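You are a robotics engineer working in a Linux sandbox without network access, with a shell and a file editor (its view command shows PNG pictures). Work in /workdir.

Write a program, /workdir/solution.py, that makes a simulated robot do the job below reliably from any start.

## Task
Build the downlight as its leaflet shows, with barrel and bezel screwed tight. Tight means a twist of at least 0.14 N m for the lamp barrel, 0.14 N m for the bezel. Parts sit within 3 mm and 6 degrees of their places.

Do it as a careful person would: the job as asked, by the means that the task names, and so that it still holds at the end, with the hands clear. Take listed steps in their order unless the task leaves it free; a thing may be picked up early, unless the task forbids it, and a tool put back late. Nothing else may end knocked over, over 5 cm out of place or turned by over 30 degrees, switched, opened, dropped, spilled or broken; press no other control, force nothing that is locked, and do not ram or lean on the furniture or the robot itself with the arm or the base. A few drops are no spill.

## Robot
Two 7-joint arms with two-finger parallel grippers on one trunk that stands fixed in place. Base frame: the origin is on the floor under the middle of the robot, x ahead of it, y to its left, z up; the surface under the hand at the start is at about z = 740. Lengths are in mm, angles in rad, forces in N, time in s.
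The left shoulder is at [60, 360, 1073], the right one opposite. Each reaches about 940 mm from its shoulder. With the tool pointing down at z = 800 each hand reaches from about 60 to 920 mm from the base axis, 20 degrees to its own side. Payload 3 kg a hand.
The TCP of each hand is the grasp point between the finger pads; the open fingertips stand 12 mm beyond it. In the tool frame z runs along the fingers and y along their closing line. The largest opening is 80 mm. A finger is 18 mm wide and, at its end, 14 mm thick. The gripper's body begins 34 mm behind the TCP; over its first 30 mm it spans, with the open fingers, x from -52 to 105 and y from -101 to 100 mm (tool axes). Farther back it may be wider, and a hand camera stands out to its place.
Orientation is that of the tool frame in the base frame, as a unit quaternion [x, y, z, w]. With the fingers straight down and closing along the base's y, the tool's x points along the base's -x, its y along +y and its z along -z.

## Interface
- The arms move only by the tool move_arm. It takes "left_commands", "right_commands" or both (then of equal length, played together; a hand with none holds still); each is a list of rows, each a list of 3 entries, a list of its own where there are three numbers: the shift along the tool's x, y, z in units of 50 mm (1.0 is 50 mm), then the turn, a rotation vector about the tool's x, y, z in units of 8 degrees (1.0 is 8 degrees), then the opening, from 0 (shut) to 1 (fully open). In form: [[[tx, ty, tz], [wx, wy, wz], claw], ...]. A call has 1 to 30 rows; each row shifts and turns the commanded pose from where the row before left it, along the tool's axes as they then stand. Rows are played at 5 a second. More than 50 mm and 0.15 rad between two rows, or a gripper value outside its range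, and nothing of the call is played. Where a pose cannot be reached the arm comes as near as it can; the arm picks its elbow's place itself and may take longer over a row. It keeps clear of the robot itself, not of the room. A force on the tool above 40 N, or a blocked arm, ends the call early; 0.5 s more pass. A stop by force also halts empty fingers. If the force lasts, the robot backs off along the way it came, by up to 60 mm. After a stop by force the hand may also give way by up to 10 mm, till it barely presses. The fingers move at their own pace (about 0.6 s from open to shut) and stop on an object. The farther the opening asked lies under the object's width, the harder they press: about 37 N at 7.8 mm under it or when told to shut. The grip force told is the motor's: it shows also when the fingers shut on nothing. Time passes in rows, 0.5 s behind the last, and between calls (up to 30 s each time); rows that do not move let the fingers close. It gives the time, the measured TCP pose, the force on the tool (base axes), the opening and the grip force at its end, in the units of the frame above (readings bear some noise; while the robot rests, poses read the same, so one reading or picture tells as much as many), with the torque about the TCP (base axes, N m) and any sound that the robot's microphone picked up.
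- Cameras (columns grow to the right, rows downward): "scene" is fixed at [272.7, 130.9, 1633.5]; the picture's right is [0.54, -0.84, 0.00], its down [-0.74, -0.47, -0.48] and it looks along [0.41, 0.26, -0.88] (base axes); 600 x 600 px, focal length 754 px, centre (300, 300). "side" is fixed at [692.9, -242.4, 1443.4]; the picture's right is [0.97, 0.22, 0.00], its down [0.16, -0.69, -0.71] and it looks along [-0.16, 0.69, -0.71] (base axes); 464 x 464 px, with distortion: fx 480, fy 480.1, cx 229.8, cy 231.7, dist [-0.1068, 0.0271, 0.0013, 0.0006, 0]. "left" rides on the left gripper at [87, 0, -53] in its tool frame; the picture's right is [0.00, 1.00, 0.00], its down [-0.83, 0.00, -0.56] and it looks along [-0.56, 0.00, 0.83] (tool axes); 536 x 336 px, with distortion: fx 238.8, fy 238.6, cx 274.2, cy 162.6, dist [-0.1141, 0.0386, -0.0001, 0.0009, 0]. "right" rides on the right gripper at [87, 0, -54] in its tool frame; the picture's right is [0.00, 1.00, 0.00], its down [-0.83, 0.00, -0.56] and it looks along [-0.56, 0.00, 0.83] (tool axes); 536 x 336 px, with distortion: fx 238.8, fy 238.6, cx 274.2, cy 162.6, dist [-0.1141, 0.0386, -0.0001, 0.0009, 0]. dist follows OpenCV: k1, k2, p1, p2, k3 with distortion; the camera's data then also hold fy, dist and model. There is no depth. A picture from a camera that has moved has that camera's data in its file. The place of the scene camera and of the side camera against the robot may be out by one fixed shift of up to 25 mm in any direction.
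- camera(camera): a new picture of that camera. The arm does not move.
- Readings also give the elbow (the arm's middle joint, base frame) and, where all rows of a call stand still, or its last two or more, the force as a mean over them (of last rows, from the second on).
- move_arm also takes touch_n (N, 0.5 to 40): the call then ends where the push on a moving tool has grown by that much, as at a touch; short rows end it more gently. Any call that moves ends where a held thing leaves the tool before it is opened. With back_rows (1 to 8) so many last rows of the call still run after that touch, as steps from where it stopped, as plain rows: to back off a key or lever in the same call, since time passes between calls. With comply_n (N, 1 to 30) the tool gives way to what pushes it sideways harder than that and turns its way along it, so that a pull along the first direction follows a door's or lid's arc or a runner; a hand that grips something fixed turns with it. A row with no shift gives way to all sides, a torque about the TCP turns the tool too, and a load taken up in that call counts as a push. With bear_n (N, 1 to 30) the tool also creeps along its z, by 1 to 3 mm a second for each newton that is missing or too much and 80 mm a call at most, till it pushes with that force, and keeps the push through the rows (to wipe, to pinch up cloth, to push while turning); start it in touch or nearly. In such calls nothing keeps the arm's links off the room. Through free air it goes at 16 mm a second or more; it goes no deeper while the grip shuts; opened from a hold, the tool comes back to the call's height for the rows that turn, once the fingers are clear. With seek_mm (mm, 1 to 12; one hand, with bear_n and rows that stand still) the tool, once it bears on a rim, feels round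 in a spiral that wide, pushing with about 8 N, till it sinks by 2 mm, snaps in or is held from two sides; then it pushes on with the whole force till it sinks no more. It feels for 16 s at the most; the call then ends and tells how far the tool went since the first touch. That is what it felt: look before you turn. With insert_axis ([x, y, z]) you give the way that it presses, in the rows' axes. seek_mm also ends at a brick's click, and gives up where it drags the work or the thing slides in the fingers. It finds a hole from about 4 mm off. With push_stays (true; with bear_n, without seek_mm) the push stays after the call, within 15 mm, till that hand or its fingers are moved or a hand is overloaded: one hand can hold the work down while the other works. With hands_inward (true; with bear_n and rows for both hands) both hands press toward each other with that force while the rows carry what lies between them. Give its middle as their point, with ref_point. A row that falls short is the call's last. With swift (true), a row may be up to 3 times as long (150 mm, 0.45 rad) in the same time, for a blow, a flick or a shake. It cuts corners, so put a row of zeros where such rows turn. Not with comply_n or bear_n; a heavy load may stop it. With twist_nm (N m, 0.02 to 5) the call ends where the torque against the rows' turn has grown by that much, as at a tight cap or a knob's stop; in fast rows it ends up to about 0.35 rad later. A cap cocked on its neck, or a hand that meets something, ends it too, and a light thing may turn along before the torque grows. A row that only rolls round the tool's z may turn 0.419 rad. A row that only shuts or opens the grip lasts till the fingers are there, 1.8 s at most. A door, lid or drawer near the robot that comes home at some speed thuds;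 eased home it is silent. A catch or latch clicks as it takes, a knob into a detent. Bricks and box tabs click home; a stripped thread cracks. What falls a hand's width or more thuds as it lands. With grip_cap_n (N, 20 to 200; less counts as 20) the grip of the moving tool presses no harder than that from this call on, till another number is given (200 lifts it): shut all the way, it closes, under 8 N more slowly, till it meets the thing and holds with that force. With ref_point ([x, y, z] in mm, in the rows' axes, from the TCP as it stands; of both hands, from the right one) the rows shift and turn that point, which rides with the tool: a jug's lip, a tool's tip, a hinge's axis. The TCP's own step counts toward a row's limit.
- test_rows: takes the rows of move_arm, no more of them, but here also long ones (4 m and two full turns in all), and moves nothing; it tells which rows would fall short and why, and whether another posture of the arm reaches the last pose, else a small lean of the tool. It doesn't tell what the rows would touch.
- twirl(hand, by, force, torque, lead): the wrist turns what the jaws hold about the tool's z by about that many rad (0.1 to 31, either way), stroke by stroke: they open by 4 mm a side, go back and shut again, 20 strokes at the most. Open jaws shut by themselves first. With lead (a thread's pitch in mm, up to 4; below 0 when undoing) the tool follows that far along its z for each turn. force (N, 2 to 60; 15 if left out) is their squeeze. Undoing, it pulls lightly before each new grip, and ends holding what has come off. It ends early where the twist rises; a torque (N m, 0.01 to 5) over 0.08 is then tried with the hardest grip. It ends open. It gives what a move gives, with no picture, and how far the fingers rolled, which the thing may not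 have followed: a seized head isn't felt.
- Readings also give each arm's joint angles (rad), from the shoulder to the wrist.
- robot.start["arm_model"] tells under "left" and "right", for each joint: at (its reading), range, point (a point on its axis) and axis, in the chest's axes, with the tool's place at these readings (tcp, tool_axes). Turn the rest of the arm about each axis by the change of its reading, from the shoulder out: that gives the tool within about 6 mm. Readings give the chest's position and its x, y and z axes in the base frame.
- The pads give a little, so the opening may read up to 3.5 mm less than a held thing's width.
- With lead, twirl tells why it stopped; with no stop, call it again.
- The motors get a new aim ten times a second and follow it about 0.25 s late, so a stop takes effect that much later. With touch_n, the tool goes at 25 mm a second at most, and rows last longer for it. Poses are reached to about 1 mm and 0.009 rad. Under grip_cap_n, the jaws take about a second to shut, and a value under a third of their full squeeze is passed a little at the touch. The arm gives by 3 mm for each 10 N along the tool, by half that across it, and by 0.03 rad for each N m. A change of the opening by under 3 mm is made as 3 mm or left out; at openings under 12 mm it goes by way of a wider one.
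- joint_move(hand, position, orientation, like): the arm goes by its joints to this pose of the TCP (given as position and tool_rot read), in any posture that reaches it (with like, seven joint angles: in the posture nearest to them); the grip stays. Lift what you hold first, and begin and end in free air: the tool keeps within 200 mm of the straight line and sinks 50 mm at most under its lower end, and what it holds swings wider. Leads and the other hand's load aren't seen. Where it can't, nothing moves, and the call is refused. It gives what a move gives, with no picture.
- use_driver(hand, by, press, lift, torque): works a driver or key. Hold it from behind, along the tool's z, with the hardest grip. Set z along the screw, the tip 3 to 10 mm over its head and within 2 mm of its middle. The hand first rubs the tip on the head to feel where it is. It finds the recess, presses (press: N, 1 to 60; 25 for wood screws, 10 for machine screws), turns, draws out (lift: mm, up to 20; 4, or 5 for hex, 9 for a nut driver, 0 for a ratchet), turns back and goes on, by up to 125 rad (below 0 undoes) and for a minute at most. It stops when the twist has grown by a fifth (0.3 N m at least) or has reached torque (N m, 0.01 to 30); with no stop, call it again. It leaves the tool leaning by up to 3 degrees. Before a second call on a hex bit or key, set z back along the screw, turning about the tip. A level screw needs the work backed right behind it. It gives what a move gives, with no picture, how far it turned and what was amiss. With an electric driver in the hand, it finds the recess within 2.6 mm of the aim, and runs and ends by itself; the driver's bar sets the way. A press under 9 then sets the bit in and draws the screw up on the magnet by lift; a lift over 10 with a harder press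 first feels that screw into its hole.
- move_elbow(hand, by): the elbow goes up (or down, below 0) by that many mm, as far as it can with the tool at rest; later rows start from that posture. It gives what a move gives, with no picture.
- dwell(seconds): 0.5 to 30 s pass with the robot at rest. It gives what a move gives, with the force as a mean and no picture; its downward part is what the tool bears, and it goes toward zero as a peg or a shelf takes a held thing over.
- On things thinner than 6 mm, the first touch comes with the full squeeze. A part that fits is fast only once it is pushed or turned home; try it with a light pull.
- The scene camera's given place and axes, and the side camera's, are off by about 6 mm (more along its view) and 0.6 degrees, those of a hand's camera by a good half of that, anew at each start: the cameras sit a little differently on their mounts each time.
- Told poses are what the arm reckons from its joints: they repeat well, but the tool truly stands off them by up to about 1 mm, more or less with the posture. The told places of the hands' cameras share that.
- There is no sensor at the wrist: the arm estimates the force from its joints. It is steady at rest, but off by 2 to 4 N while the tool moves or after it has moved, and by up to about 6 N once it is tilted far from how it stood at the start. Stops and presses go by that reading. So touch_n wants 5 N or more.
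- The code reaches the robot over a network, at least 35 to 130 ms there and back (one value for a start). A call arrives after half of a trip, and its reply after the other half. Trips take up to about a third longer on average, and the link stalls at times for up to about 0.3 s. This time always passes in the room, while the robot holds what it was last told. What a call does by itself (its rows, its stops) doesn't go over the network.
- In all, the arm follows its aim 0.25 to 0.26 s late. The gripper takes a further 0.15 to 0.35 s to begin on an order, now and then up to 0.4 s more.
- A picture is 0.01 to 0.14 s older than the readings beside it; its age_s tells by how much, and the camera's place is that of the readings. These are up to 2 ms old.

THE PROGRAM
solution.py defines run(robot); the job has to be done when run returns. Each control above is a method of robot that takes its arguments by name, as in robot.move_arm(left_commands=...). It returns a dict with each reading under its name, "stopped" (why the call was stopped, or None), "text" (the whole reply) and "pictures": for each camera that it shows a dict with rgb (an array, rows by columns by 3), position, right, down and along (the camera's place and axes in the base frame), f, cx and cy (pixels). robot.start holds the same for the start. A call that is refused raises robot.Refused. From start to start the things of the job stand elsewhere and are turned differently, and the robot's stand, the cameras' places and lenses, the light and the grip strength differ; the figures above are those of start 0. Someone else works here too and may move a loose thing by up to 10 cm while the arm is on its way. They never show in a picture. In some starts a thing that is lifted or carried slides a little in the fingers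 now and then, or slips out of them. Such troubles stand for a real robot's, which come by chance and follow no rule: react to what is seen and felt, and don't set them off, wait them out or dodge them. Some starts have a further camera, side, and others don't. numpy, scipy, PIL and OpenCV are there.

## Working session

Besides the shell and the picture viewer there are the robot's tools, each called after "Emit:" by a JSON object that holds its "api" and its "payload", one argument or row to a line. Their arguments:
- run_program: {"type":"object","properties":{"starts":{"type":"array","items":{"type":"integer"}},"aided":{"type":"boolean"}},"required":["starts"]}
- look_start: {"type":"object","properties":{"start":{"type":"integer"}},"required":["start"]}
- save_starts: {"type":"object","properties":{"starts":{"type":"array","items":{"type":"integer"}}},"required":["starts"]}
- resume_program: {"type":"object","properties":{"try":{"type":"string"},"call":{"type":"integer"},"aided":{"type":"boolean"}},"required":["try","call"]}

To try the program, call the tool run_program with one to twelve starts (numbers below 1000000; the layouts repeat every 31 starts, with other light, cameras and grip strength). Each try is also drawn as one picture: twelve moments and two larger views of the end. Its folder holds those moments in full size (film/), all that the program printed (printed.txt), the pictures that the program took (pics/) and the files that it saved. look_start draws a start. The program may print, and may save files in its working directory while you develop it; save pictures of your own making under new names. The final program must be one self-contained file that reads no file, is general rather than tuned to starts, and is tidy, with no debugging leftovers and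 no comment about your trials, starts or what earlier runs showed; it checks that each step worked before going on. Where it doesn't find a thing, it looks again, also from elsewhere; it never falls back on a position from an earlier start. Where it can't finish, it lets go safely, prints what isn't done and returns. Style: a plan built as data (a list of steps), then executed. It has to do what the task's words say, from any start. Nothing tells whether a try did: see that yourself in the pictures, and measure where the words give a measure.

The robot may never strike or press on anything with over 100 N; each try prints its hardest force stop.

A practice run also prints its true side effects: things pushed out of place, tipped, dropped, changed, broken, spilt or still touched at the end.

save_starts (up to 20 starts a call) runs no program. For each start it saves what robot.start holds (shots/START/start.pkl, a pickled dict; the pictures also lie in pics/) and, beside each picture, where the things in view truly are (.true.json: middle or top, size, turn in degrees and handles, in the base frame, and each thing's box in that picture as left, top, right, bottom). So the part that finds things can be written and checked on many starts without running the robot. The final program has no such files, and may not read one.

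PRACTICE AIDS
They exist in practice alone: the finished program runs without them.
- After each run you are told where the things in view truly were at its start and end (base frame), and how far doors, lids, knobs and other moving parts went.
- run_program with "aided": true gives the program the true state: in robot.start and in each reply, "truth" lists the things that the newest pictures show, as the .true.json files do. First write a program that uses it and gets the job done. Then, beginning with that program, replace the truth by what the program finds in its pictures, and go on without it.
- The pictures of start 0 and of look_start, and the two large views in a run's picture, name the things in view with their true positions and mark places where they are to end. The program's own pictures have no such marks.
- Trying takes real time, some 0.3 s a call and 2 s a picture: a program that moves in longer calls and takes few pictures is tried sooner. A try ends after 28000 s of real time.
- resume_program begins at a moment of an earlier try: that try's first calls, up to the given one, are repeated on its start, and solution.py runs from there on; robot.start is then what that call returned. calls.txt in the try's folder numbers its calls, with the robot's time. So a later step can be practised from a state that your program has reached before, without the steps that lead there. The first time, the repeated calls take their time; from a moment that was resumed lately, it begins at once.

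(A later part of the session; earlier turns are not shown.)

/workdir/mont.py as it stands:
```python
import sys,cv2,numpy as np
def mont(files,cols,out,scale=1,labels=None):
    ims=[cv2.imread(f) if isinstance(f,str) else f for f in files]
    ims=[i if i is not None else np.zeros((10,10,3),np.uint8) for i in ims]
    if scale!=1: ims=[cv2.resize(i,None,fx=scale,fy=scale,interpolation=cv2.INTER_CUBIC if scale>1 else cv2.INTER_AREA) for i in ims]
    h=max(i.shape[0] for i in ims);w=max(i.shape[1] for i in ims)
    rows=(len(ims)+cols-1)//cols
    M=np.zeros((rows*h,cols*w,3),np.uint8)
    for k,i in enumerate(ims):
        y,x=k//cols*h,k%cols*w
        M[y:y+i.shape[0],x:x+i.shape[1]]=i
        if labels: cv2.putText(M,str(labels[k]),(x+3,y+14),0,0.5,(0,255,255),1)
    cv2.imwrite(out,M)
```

View /workdir/pics/l.png

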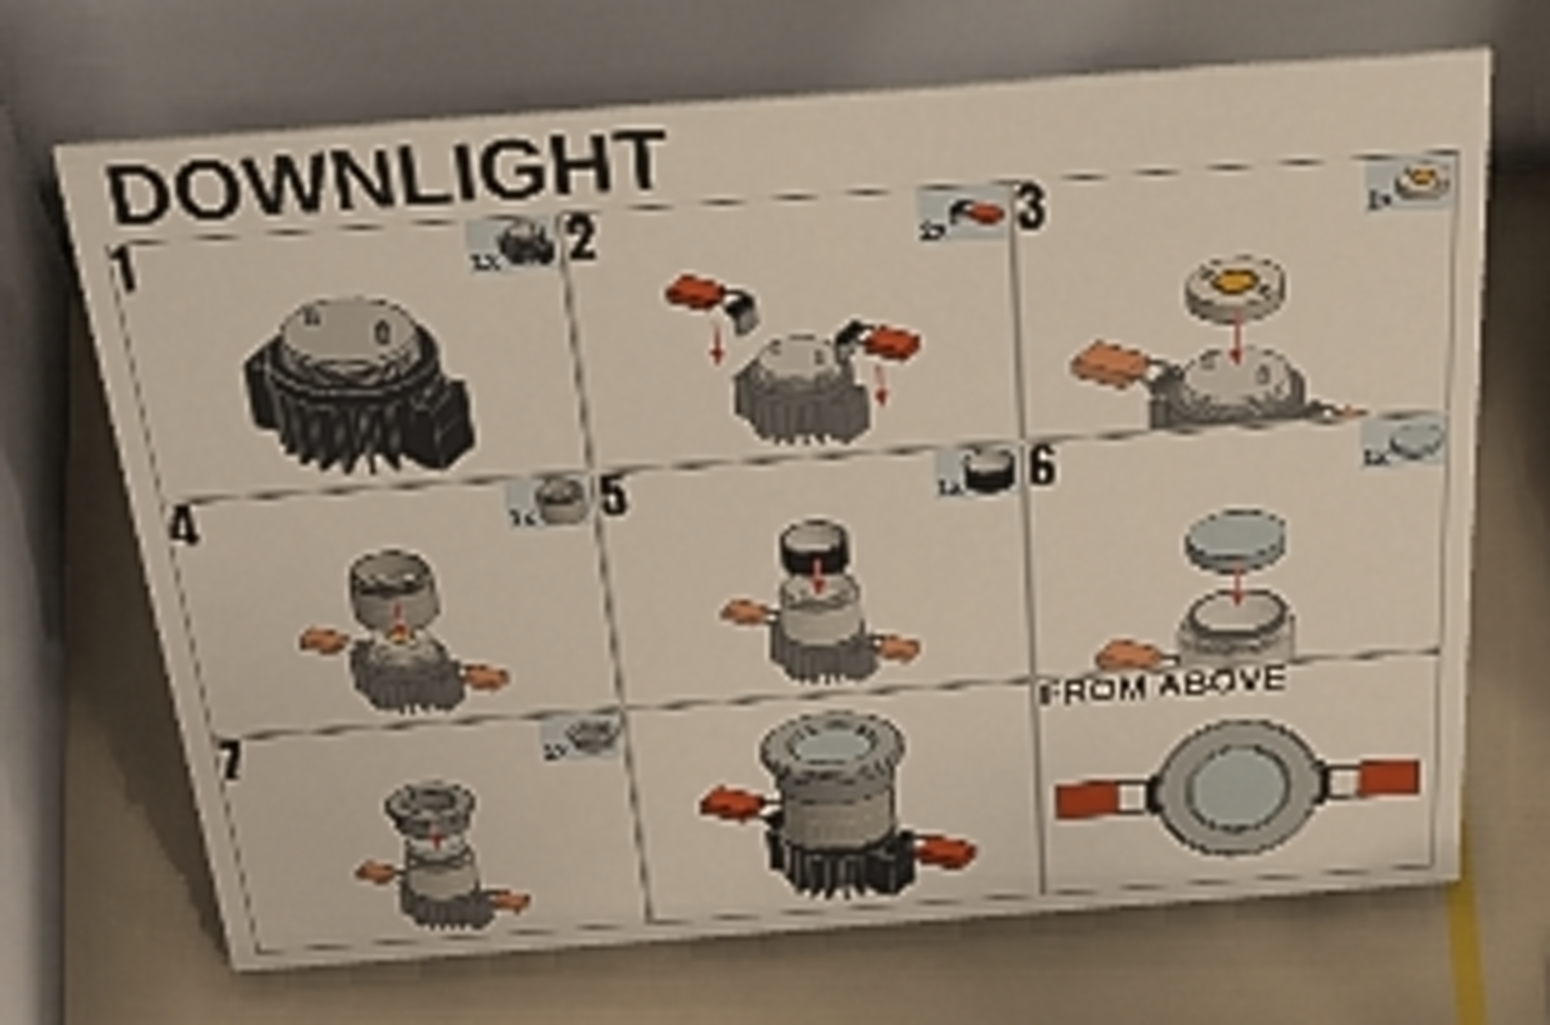

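View /workdir/pics/m1.png

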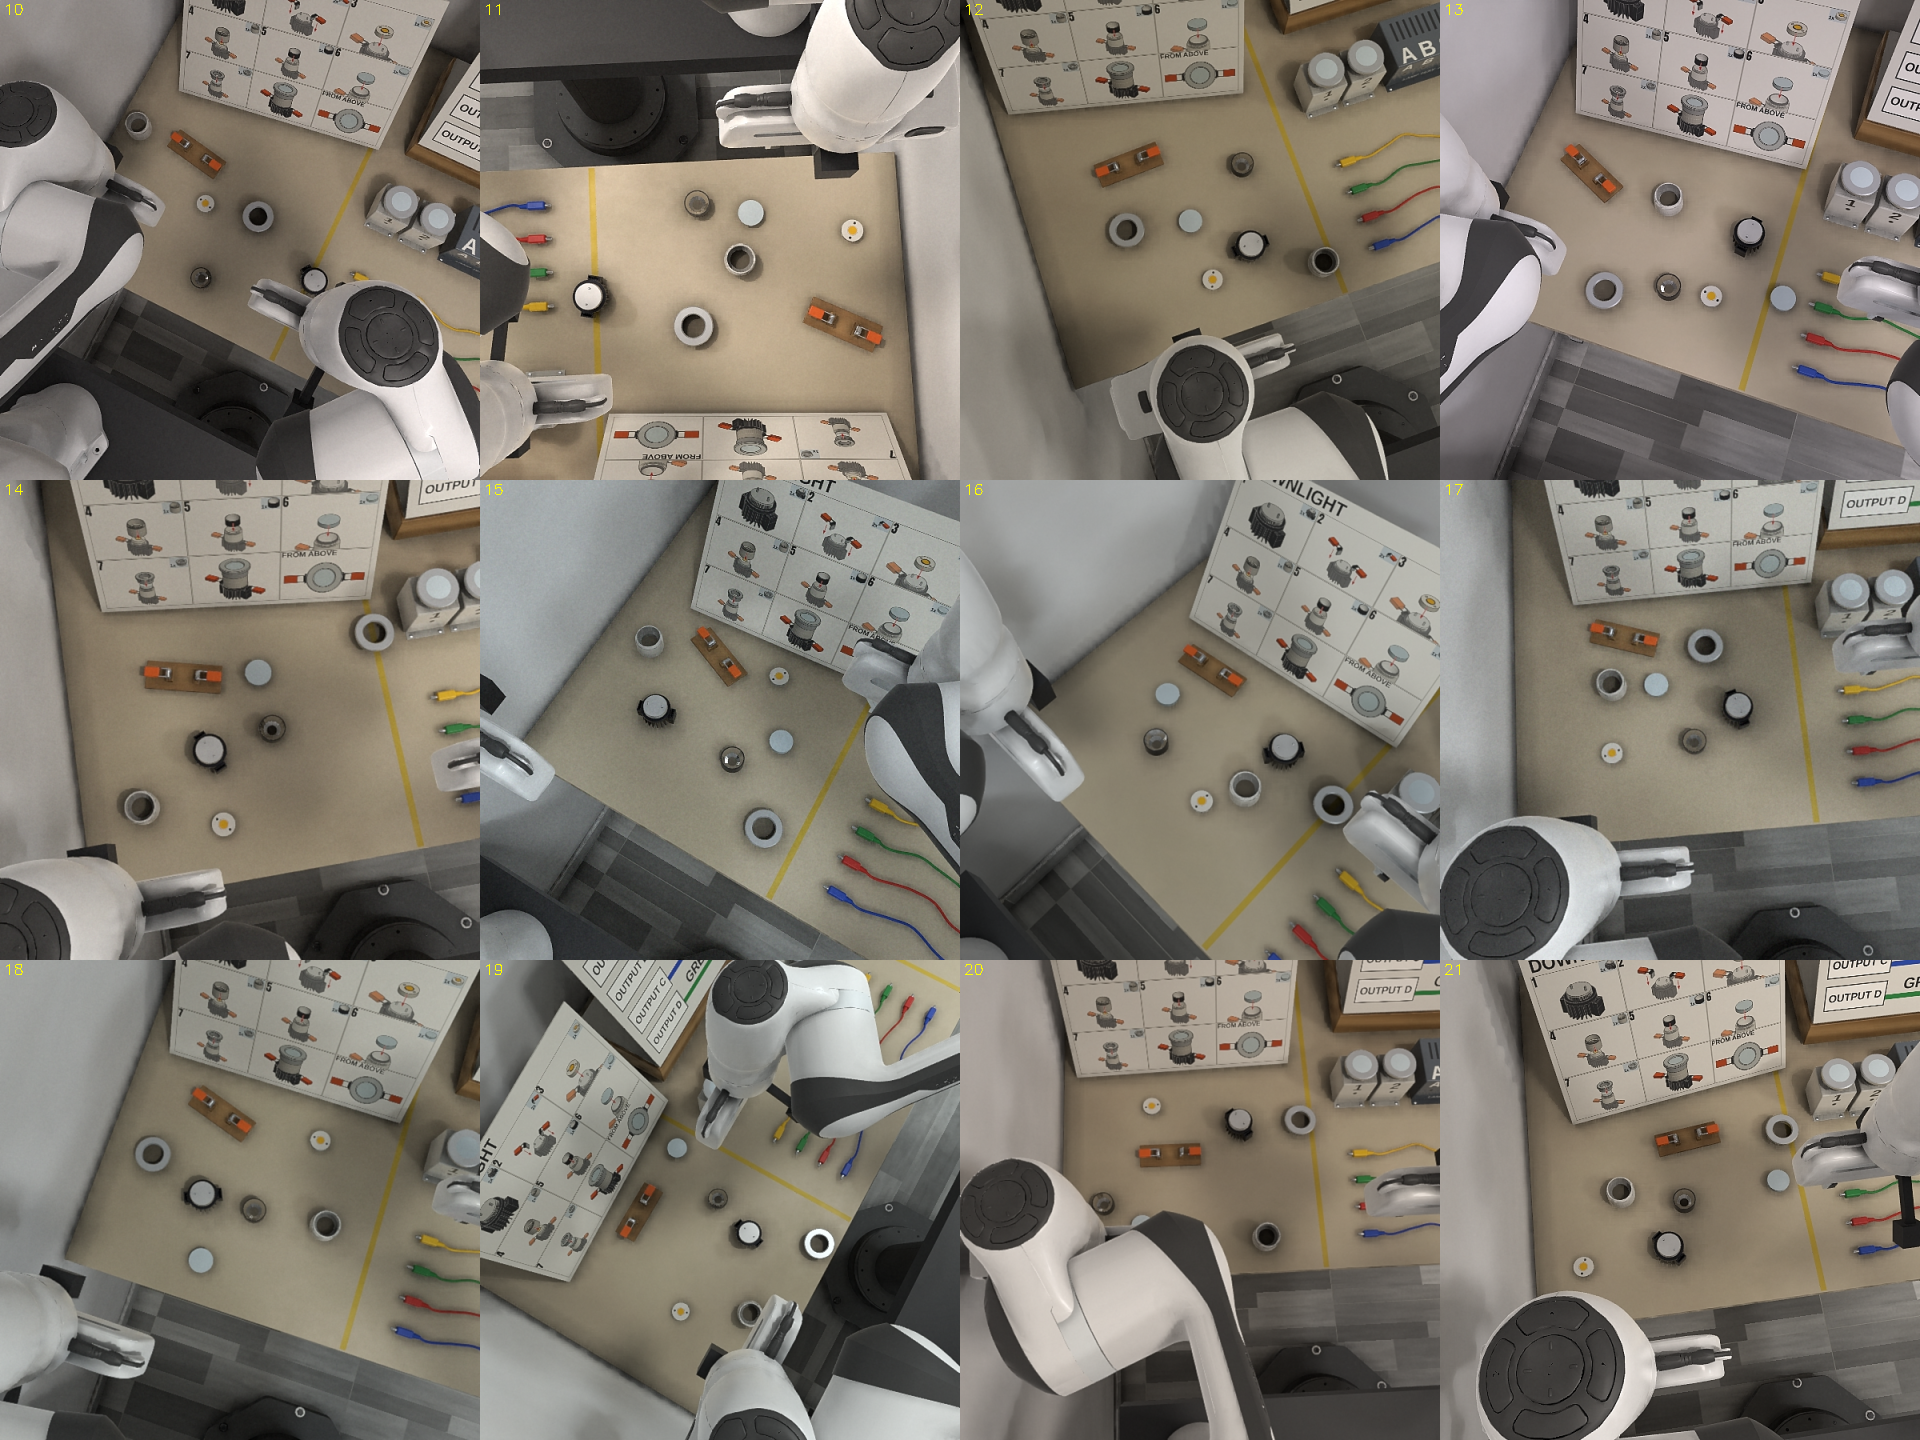

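```bash
cd /workdir; cat > lib0.py <<'E'
import numpy as np, cv2, pickle, time
from scipy.spatial.transform import Rotation as Rot
def pose(r,h): return np.array(r[h+'_position'],float), Rot.from_quat(r[h+'_tool_rot']).as_matrix()
def down(yaw=0.,pitch=0.):
    "yaw: direction the camera looks to; pitch>0 makes the camera look more level"
    return Rot.from_euler('z',yaw,degrees=True).as_matrix()@Rot.from_euler('y',-pitch,degrees=True).as_matrix()@np.diag([-1.,1,-1])
def rows_to(p0,R0,p1,R1,claw,step=40,ang=0.13):
    rv=Rot.from_matrix(R0.T@R1).as_rotvec()
    n=int(max(1,np.ceil(np.linalg.norm(p1-p0)/step),np.ceil(np.linalg.norm(rv)/ang)))
    out=[];R=R0
    for i in range(n):
        out.append([list(map(float,R.T@(p1-p0)/n/50)),list(map(float,np.degrees(rv/n)/8)),claw])
        R=R@Rot.from_rotvec(rv/n).as_matrix()
    return out
class Bot:
    def __init__(s,robot):
        s.robot=robot;s.r=robot.start;s.claw={h:min(1,max(0,s.r[h+'_gripper_width']/80)) for h in('left','right')};s.n=0
    def call(s,name,**k):
        t=time.time();s.r=getattr(s.robot,name)(**k)
        r=s.r
        print(name,{a:b for a,b in k.items() if 'commands' not in a},'t',r.get('time_s'),'stop',r['stopped'],'pics',list(r.get('pictures',{})),'real %.1f'%(time.time()-t))
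        return s.r
    def show(s,h='left'):
        r=s.r;print('   ',[r.get(h+'_'+k) for k in('position','tool_rot','contact_force','ft_torque','gripper_width','grasp_force','joint angles','elbow')])
    def go(s,h,p,R=None,claw=None,step=40,ang=0.13,**k):
        p0,R0=pose(s.r,h)
        if claw is not None:s.claw[h]=claw
        rows=rows_to(p0,R0,np.array(p,float),R0 if R is None else R,s.claw[h],step,ang)
        for i in range(0,len(rows),30):
            s.call('move_arm',**{h+'_commands':rows[i:i+30]},**k)
            if s.r['stopped']:break
        print('    want',np.round(p,1));s.show(h)
        return s.r
    def snap(s,cam,name):
        r=s.robot.camera(camera=cam)
        pickle.dump(r,open(name+'.pkl','wb'))
        return r['pictures'][cam]
    def look(s,h,target,dist,yaw,pitch,name):
        R=down(yaw,pitch)
        cam=np.array(target)-dist*(R@np.array([-0.56,0,0.828]))
        p=cam-R@np.array([87,0,-53.])
        s.go(h,p,R); return s.snap(h,name)
def truth(r,name):
    return [t for t in r['truth'] if t['name']==name]
E
cat > solution.py <<'E'
import sys; sys.path.insert(0,'/workdir')
from lib0 import *
def run(robot):
    b=Bot(robot)
    print(robot.start.keys()); print(robot.start.get('truth'))
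    b.go('left',[480,330,1000],down())
    print(b.r['text']); print(b.r.keys())
    hs=[634,307,770]
    b.look('left',hs,200,0,-30,'a1')
    print(b.r['text']);
    b.look('left',hs,130,0,0,'a2')
    b.look('left',hs,130,30,-30,'a3')
    b.look('left',hs,130,-60,0,'a4')
    b.look('left',hs,150,-60,20,'a5')
    b.look('left',[757,371,760],160,0,0,'a6')
    b.look('left',[757,371,760],140,-57,-10,'a7')
    b.go('left',[700,300,950],down())
    b.look('left',[930,350,930],200,0,20,'a8')
    b.look('left',[930,230,930],200,0,20,'a9')
    b.look('left',[890,350,830],200,0,20,'a10')
    b.look('left',[890,230,830],200,0,20,'a11')
    b.look('left',[492,272,765],130,0,0,'a12')
    b.look('left',[641,227,765],150,-30,0,'a13')
    b.look('left',[708,77,765],150,-30,0,'a14')
E
```

```text
(no output)
```

Emit:
{"api": "run_program", "payload": {
  "starts": [2],
  "aided": true
}}

```text
start 2: the program ran to its end; ended at 34 s after 30 calls; force stops 0; side effects: none; picture: runs/003_start2/film.png
truly, at the start (base frame, mm): heat sink middle [634.0, 307.0, 763.0], turned -150.0 degrees; led module middle [641.0, 227.0, 744.0], turned 75.0 degrees; spring clip middle [778.0, 339.0, 754.0], turned -57.0 degrees; spring clip middle [737.0, 404.0, 754.0], turned 123.0 degrees; reflector middle [607.0, 58.0, 750.0], turned 119.0 degrees; frosted lens middle [735.0, 175.0, 746.0], turned -84.0 degrees; lamp barrel middle [492.0, 272.0, 757.0], turned 101.0 degrees; bezel middle [708.0, 77.0, 750.0], turned 153.0 degrees; red plug middle [540.0, -22.0, 746.0], turned 90.0 degrees; green plug middle [592.0, -22.0, 746.0], turned 90.0 degrees; blue plug middle [488.0, -22.0, 746.0], turned 90.0 degrees; yellow plug middle [644.0, -22.0, 746.0], turned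 90.0 degrees
truly, at the end (base frame, mm): heat sink middle [634.0, 307.0, 763.0], turned -150.0 degrees; led module middle [641.0, 227.0, 744.0], turned 75.0 degrees; spring clip middle [778.0, 339.0, 754.0], turned -57.0 degrees; spring clip middle [737.0, 404.0, 754.0], turned 123.0 degrees; reflector middle [607.0, 58.0, 750.0], turned 119.0 degrees; frosted lens middle [735.0, 175.0, 746.0], turned -84.0 degrees; lamp barrel middle [492.0, 272.0, 757.0], turned 101.0 degrees; bezel middle [708.0, 77.0, 750.0], turned 153.0 degrees; clip holder middle [757.0, 372.0, 748.0], turned -57.0 degrees; yellow plug middle [644.0, -22.0, 746.0], turned 90.0 degrees; green plug middle [592.0, -22.0, 746.0], turned 90.0 degrees; red plug middle [540.0, -22.0, 746.0], turned 90.0 degrees; blue plug middle [488.0, -22.0, 746.0], turned 90.0 degrees; downlight leaflet middle [960.0, 279.0, 873.0], turned -89.0 degrees
.131, 0.812, -0.089], [333.2, 342.0, 1251.9]]
move_arm {} t 17.0 stop None pics [] real 1.0
    want [767.6 354.7 820.5]
    [[767.7, 354.2, 820.1], [0.475, 0.876, 0.041, -0.076], [0.6, 0.9, 0.8], [-0.01, 0.05, -0.06], 79.9, 0.1, [0.058, 0.86, -0.026, 1.405, -0.147, 0.981, -0.867], [352.9, 345.0, 1215.9]]
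move_arm {} t 19.5 stop None pics [] real 1.0
    want [700 300 950]
    [[699.7, 300.3, 950.5], [0.0, 1.0, 0.001, 0.001], [-0.1, -0.1, -0.4], [0.09, -0.02, -0.13], 79.9, 0.1, [0.206, 0.414, -0.124, 1.827, 0.061, 0.904, 0.056], [260.1, 328.9, 1329.0]]
move_arm {} t 21.3 stop None pics [] real 0.7
    want [ 868.   350.  1027.3]
    [[868.2, 350.4, 1026.7], [0.001, 0.985, -0.002, 0.172], [0.8, -0.1, -0.1], [0.04, 0.04, 0.09], 79.9, 0.0, [0.094, 0.712, -0.119, 1.246, 0.101, 0.843, -0.038], [328.1, 345.0, 1259.1]]
move_arm {} t 23.2 stop None pics [] real 0.7
    want [ 868.   230.  1027.3]
    [[867.8, 229.6, 1027.6], [0.001, 0.984, 0.0, 0.177], [0.8, 0.3, 0.6], [0.09, 0.18, -0.08], 79.9, 0.1, [0.255, 0.752, -0.129, 1.178, 0.037, 0.862, 0.155], [330.0, 301.0, 1248.0]]
move_arm {} t 25.0 stop None pics [] real 0.6
    want [828.  350.  927.3]
    [[826.9, 350.0, 927.1], [0.002, 0.985, 0.0, 0.175], [0.4, 1.2, -0.3], [0.01, 0.06, 0.03], 79.9, 0.1, [0.119, 0.682, -0.124, 1.567, 0.129, 0.548, -0.066], [321.9, 338.7, 1267.1]]
move_arm {} t 26.5 stop None pics [] real 0.6
    want [828.  230.  927.3]
    [[829.7, 230.8, 927.1], [-0.004, 0.985, 0.002, 0.171], [1.3, 1.1, -0.7], [-0.09, 0.2, -0.14], 79.9, 0.0, [0.304, 0.731, -0.162, 1.484, 0.065, 0.597, 0.162], [322.8, 290.8, 1254.0]]
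move_arm {} t 29.2 stop None pics [] real 1.1
    want [506.2 272.  819.6]
    [[504.9, 271.8, 820.5], [0.001, 1.0, -0.002, 0.0], [-0.3, 1.0, -1.1], [0.0, 0.01, -0.04], 79.9, 0.2, [0.325, 0.246, -0.115, 2.546, 0.089, 0.351, 0.127], [210.8, 319.1, 1360.0]]
move_arm {} t 31.2 stop None pics [] real 0.7
    want [643.6 225.5 836.2]
    [[644.7, 225.3, 835.3], [0.259, 0.966, 0.0, -0.003], [-1.1, -0.1, -0.1], [0.05, -0.07, -0.2], 79.9, 0.1, [0.234, 0.506, -0.009, 2.025, 0.009, 0.618, -0.302], [279.0, 308.1, 1310.0]]
move_arm {} t 33.4 stop stopped in row 1 (left hand): the arm was blocked (forearm on something outside); the commanded pose is now the measured one pics [] real 0.8
    want [710.6  75.5 836.2]
    [[644.1, 225.0, 835.8], [0.259, 0.966, 0.004, -0.002], [0.5, -1.6, -0.8], [0.29, 0.08, -0.03], 79.9, 0.0, [-0.538, 0.702, 0.796, 1.983, -0.735, 0.777, 0.176], [303.1, 435.8, 1277.1]]
```

```bash
cd /workdir; ls runs/003_start2 runs/003_start2/*/; cat runs/003_start2/printed.txt | cut -c1-1500 | head -90; cat runs/003_start2/calls.txt | cut -c1-200 | head
```

```text
runs/003_start2:
a1.pkl
a10.pkl
a11.pkl
a12.pkl
a13.pkl
a14.pkl
a2.pkl
a3.pkl
a4.pkl
a5.pkl
a6.pkl
a7.pkl
a8.pkl
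a9.pkl
calls.txt
film
film.png
pics
printed.txt
solution.py

runs/003_start2/film/:
00_0s.png
01_5s.png
02_5s.png
03_11s.png
04_11s.png
05_17s.png
06_17s.png
07_23s.png
08_23s.png
09_29s.png
10_29s.png
11_34s.png

runs/003_start2/pics/:
000_left.json
000_left.png
000_right.json
000_right.png
000_scene.json
000_scene.png
000_side.json
000_side.png
003_left.json
003_left.png
006_left.json
006_left.png
008_left.json
008_left.png
011_left.json
011_left.png
013_left.json
013_left.png
015_left.json
015_left.png
018_left.json
018_left.png
021_left.json
021_left.png
024_left.json
024_left.png
026_left.json
026_left.png
028_left.json
028_left.png
031_left.json
031_left.png
033_left.json
033_left.png
035_left.json
035_left.png
dict_keys(['stopped', 'text', 'time_s', 'left_position', 'left_tool_rot', 'left_contact_force', 'left_ft_torque', 'left_gripper_width', 'left_grasp_force', 'left_joint angles', 'left_elbow', 'right_position', 'right_tool_rot', 'right_contact_force', 'right_ft_torque', 'right_gripper_width', 'right_grasp_force', 'right_joint angles', 'right_elbow', 'chest position', 'chest axes', 'truth', 'pictures', 'arm_model'])
[{'name': 'heat sink', 'centre': [634.0, 307.0, 763.0], 'size': [64.0, 50.0, 46.0], 'yaw': -150.0, 'tilt': 0, 'foot_top_z': [740.0, 786.0]}, {'name': 'led module', 'centre': [641.0, 227.0, 744.0], 'size': [34.0, 34.0, 8.0], 'yaw': 75.0, 'tilt': 0, 'foot_top_z': [740.0, 748.0]}, {'name': 'spring clip', 'centre': [778.0, 339.0, 754.0], 'size': [39.0, 15.0, 18.0], 'yaw': -57.0, 'tilt': 0, 'foot_top_z': [745.0, 763.0]}, {'name': 'spring clip', 'centre': [737.0, 404.0, 754.0], 'size': [39.0, 15.0, 18.0], 'yaw': 123.0, 'tilt': 0, 'foot_top_z': [745.0, 763.0]}, {'name': 'reflector', 'centre': [607.0, 58.0, 750.0], 'size': [40.0, 40.0, 20.0], 'yaw': 119.0,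 'tilt': 0, 'foot_top_z': [740.0, 760.0]}, {'name': 'frosted lens', 'centre': [735.0, 175.0, 746.0], 'size': [40.0, 40.0, 12.0], 'yaw': -84.0, 'tilt': 0, 'foot_top_z': [740.0, 752.0]}, {'name': 'lamp barrel', 'centre': [492.0, 272.0, 757.0], 'size': [48.0, 48.0, 34.0], 'yaw': 101.0, 'tilt': 0, 'foot_top_z': [740.0, 774.0]}, {'name': 'bezel', 'centre': [708.0, 77.0, 750.0], 'size': [60.0, 60.0, 21.0], 'yaw': 153.0, 'tilt': 0, 'foot_top_z': [740.0, 761.0]}, {'name': 'red plug', 'centre': [540.0, -22.0, 746.0], 'size': [13.0, 13.0, 50.0], 'yaw': 90.0, 'tilt': 90, 'foot_top_z': [740.0, 753.0]}, {'name': 'green plug', 'centre': [592.0, -22.0, 746.0], 'size': [13.0, 13.0, 50.0], 'yaw': 90.0, 'tilt': 90, 'foot_top_z': [740.0, 753.0]}, {'name': 'blue plug', 'centre': [488.0, -22.0, 746.0], 'size': [13.0, 13.0, 50.0], 'yaw': 90.0, 'tilt': 90
move_arm {} t 1.4 stop None pics [] real 0.8
    want [ 480  330 1000]
    [[480.4, 328.9, 999.8], [-0.001, 1.0, -0.001, -0.002], [0.7, 0.7, -0.1], [-0.04, 0.04, -0.13], 79.9, 0.1, [0.19, -0.283, -0.117, 2.574, -0.042, 0.85, 0.106], [52.9, 370.8, 1399.1]]
time_s: 1.4
left_position: [480.4, 328.9, 999.8]
left_tool_rot: [-0.001, 1.0, -0.001, -0.002]
left_contact_force: [0.7, 0.7, -0.1]
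left_ft_torque: [-0.04, 0.04, -0.13]
left_gripper_width: 79.9
left_grasp_force: 0.1
left_joint angles: [0.19, -0.283, -0.117, 2.574, -0.042, 0.85, 0.106]
left_elbow: [52.9, 370.8, 1399.1]
right_position: [563.2, 4.6, 1078.9]
right_tool_rot: [0.0, 1.0, 0.0, 0.0]
right_contact_force: [-1.1, 1.2, -1.2]
right_ft_torque: [-0.04, -0.25, 0.03]
right_gripper_width: 79.9
right_grasp_force: 0.1
right_joint angles: [0.546, 0.218, 0.087, 1.765, -0.021, 1.159, 0.641]
right_elbow: [182.9, -277.0, 1364.1]
left joints allow a turn about the tool's z of: [4.538, -2.094]
chest position: [-0.1, -0.1, 1073.0]
chest axes: [[1.0, -0.0001, 0.0001], [0.0001, 1.0, 0.0], [-0.0001, 0.0, 1.0]]
dict_keys(['stopped', 'text', 'time_s', 'left_position', 'left_tool_rot', 'left_contact_force', 'left_ft_torque', 'left_gripper_width', 'left_grasp_force', 'left_joint angles', 'left_elbow', 'right_position', 'right_tool_rot', 'right_contact_force', 'right_ft_torque', 'right_gripper_width', 'right_grasp_force', 'right_joint angles', 'right_elbow', "left joints allow a turn about the tool's z of", 'chest position', 'chest axes', 'truth', 'pictures'])
move_arm {} t 3.5 stop None pics [] real 1.0
    want [668.6 307.  880. ]
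    [[669.0, 307.1, 880.5], [0.002, 0.966, 0.001, -0.258], [0.0, 0.3, -1.2], [-0.13, 0.11, -0.11], 79.9, 0.0, [0.148, 0.74, -0.098, 1.431, 0.093, 1.496, 0.024], [332.0, 327.0, 1251.2]]
time_s: 3.5
left_position: [669.0, 307.1, 880.5]
left_tool_rot: [0.002, 0.966, 0.001, -0.258]
left_contact_force: [0.0, 0.3, -1.2]
left_ft_torque: [-0.13, 0.11, -0.11]
left_gripper_width: 79.9
left_grasp_force: 0.0
left_joint angles: [0.148, 0.74, -0.098, 1.431, 0.093, 1.496, 0.024]
left_elbow: [332.0, 327.0, 1251.2]
right_position: [564.0, 4.4, 1078.9]
right_tool_rot: [0.0, 1.0, 0.0, 0.0]
right_contact_force: [-0.4, 0.0, -1.0]
right_ft_torque: [0.03, -0.12, 0.11]
right_gripper_width: 79.9
right_grasp_force: 0.0
right_joint angles: [0.546, 0.218, 0.087, 1.765, -0.021, 1.159, 0.641]
right_elbow: [182.9, -277.0, 1364.1]
left joints allow a turn about the tool's z of: [4.014, -2.269]
chest position: [0.2, -0.1, 1073.0]
chest axes: [[1.0, -0.0001, -0.0001], [0.0001, 1.0, 0.0], [0.0001, 0.0, 1.0]]
move_arm {} t 5.2 stop None pics [] real 0.7
    want [648.2 307.  824.6]
    [[647.5, 306.8, 824.8], [-0.003, 1.0, 0.001, 0.0], [-0.6, -0.5, 0.1], [0.18, -0.09, -0.11], 79.9, 0.0, [0.197, 0.506, -0.105, 2.066, 0.093, 0.574, 0.033], [281.9, 324.0, 1310.0]]
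move_arm {} t 7.2 stop None pics [] real 0.7
    want [668.3 326.8 810.2]
    [[669.0, 328.0, 810.9], [-0.249, 0.933, -0.068, -0.251], [-0.4, -0.1, -0.8], [-0.07, 0.01, -0.09], 79.9, 0.1, [0.054, 0.806, -0.093, 1.517, 0.321, 1.311, 0.333], [344.9, 351.9, 1232.1]]
move_arm {} t 10.7 stop None pics [] real 2.0
    want [641.1 294.7 824.6]
    [[640.8, 294.5, 824.2], [0.5, 0.866, 0.003, 0.0], [1.1, 0.2, 0.4], [-0.05, 0.09, 0.01], 79.9, 0.0, [0.012, 0.496, 0.098, 2.087, -0.098, 0.56, -0.866], [282.2, 349.0, 1311.9]]
move_arm {} t 12.1 stop None pics [] real 0.6
    want [623.2 325.6 837.9]
    [[623.3, 325.6, 838.1], [0.493, 0.852, -0.089, 0.151], [-0.5, 0.0, 1.2], [0.03, 0.04, -0.08], 79.9, 0.0, [-0.422, 0.44, 0.456, 2.271, 0.389, 0.323, -1.431], [257.9, 409.9, 1326.9]]
move_arm {} t 14.7 stop None pics [] real 0.9
    want [754.4 371.  839.5]
    [[753.9, 370.8, 839.3], [-0.001, 1.0, 0.002, -0.001], [0.7, -0.5, 1.1], [0.07, -0.06, -0.19], 79.9, 0.1, [0.11, 0.738, -0.148, 1.604, 0.131, 0.812, -0.089], [333.2, 342.0, 1251.9]]
move_arm {} t 17.0 stop None pics [] real 1.0
    want [767.6 354.7 820.5]
    [[767.7, 354.2, 820.1], [0.475, 0.876, 0.041, -0.076], [0.6, 0.9, 0.8], [-0.01, 0.05, -0.06], 79.9, 0.1, [0.058, 0.86, -0.026, 1.405, -0.147, 0.981, -0.867], [352.9, 345.0, 1215.9]]
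move_arm {} t 19.5 stop None pics [] real 1.0
    want [700 300 950]
    [[699.7, 300.3, 950.5], [0.0, 1.0, 0.001, 0.001], [-0.1, -0.1, -0.4], [0.09, -0.02, -0.13], 79.9, 0.1, [0.206, 0.414, -0.124, 1.827, 0.061, 0.904, 0.056], [260.1, 328.9, 1329.0]]
move_arm {} t 21.3 stop None pics [] real 0.7
    want [ 868.   350.  1027.3]
    [[868.2, 350.4, 1026.7], [0.001, 0.985, -0.002, 0.172], [0.8, -0.1, -0.1], [0.04, 0.04, 0.09], 79.9, 0.0, [0.094, 0.712, -0.119, 1.246, 0.101, 0.843, -0.038], [328.1, 345.0, 1259.1]]
move_arm {} t 23.2 stop None pics [] real 0.7
    want [ 868.   230.  1027.3]
    [[867.8, 229.6, 1027.6], [0.001, 0.984, 0.0, 0.177], [0.8, 0.3, 0.6], [0.09, 0.18, -0.08], 79.9, 0.1, [0.255, 0.752, -0.129, 1.178, 0.037, 0.862, 0.155], [330.0, 301.0, 1248.0]]
move_arm {} t 25.0 stop None pics [] real 0.6
    want [828.  350.  927.3]
    [[826.9, 350.0, 927.1], [0.002, 0.985, 0.0, 0.175], [0.4, 1.2, -0.3], [0.01, 0.06, 0.03], 79.9, 0.1, [0.119, 0.682, -0.124, 1.567, 0.129, 0.548, -0.066], [321.9, 338.7, 1267.1]]
move_arm {} t 26.5 stop None pics [] real 0.6
    want [828.  230.  927.3]
    [[829.7, 230.8, 927.1], [-0.004, 0.985, 0.002, 0.171], [1.3, 1.1, -0.7], [-0.09, 0.2, -0.14], 79.9, 0.0, [0.304, 0.731, -0.162, 1.484, 0.065, 0.597, 0.162], [322.8, 290.8, 1254.0]]
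move_arm {} t 29.2 stop None pics [] real 1.1
    want [506.2 272.  819.6]
    [[504.9, 271.8, 820.5], [0.001, 1.0, -0.002, 0.0], [-0.3, 1.0, -1.1], [0.0, 0.01, -0.04], 79.9, 0.2, [0.325, 0.246, -0.115, 2.546, 0.089, 0.351, 0.127], [210.8, 319.1, 1360.0]]
move_arm {} t 31.2 stop None pics [] real 0.7
    want [643.6 225.5 836.2]
    [[644.7, 225.3, 835.3], [0.259, 0.966, 0.0, -0.003], [-1.1, -0.1, -0.1], [0.05, -0.07, -0.2], 79.9, 0.1, [0.234, 0.506, -0.009, 2.025, 0.009, 0.618, -0.302], [279.0, 308.1, 1310.0]]
move_arm {} t 33.4 stop stopped in row 1 (left hand): the arm was blocked (forearm on something outside); the commanded pose is now the measured one pics [] real 0.8
    want [710.6  75.5 836.2]
1 1.4 s move_arm
2 3.5 s move_arm
3 3.6 s camera
4 5.2 s move_arm
5 5.3 s camera
6 7.2 s move_arm
7 7.3 s camera
8 10.7 s move_arm
9 10.8 s camera
10 12.1 s move_arm
```

View /workdir/runs/003_start2/film.png

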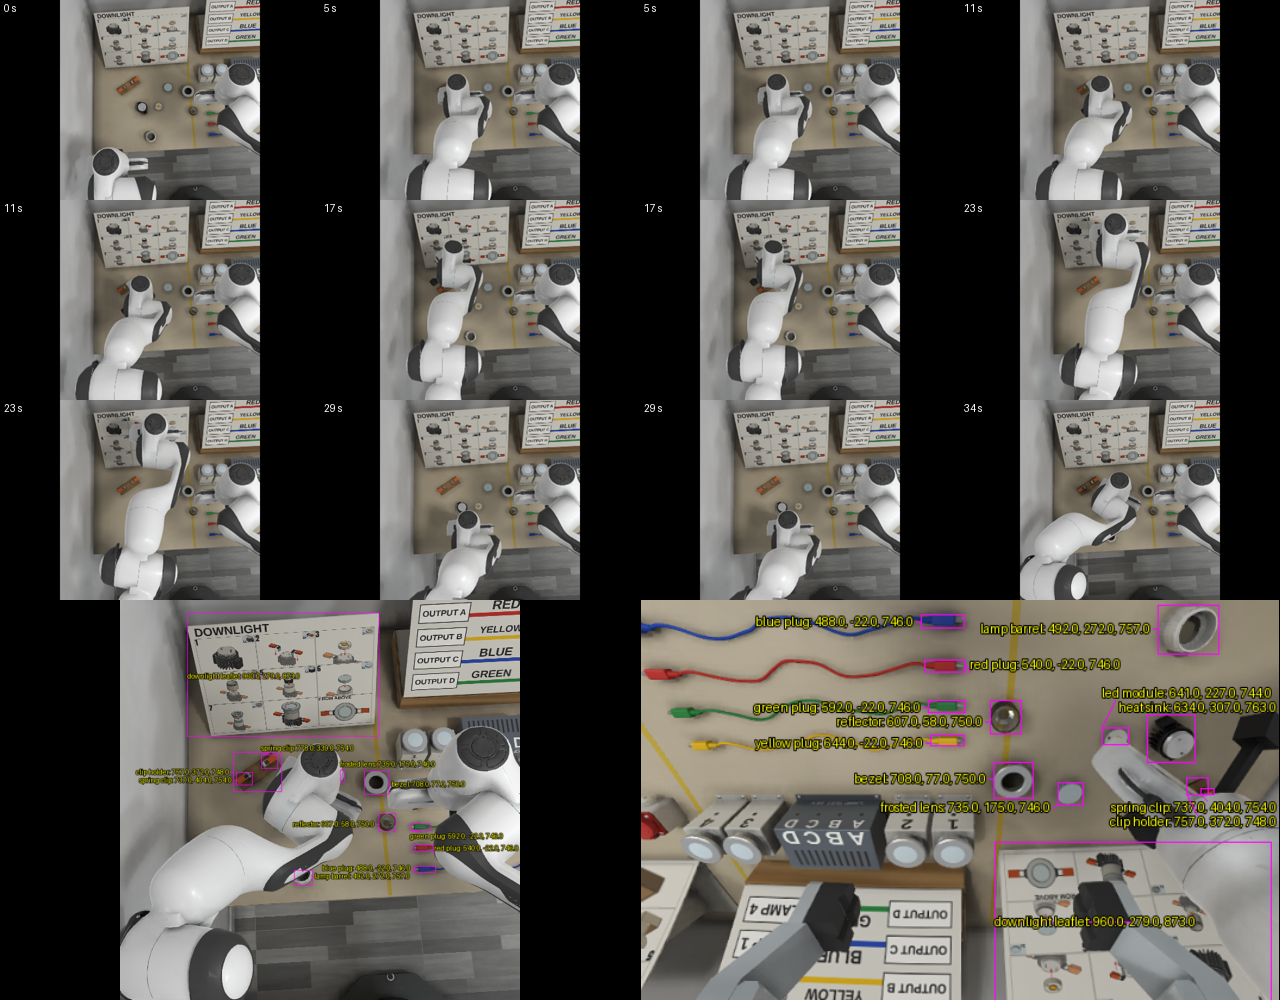

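```bash
cd /workdir; cat >> mont.py <<'E'
import pickle
def P(f):
    r=pickle.load(open(f,'rb')); return list(r['pictures'].values())[0]
def B(f): return P(f)['rgb'][:,:,::-1].copy()
E
python3 -c "
from mont import *
d='runs/003_start2/'
mont([B(d+f'a{i}.pkl')[60:270,150:400] for i in (1,2,3,4,5,6,7,12,13)],3,'pics/m1.png',scale=2.6)
mont([B(d+f'a{i}.pkl')[::-1,::-1] for i in (8,9,10,11)],2,'pics/m2.png',scale=1.8)
print({k:v for k,v in P(d+'a1.pkl').items() if k!='rgb'})
"
```

```text
{'position': array([621.1, 306.3, 970.1]), 'right': array([5.6e-03, 1.0e+00, 9.0e-04]), 'down': array([ 0.9969, -0.0056,  0.0774]), 'along': array([ 7.75e-02,  4.00e-04, -9.97e-01]), 'f': 238.8, 'cx': 274.2, 'cy': 162.6, 'fy': 238.6, 'dist': array([-1.141e-01,  3.860e-02, -1.000e-04,  9.000e-04,  0.000e+00]), 'model': 'radial', 'age_s': 0.038}
```

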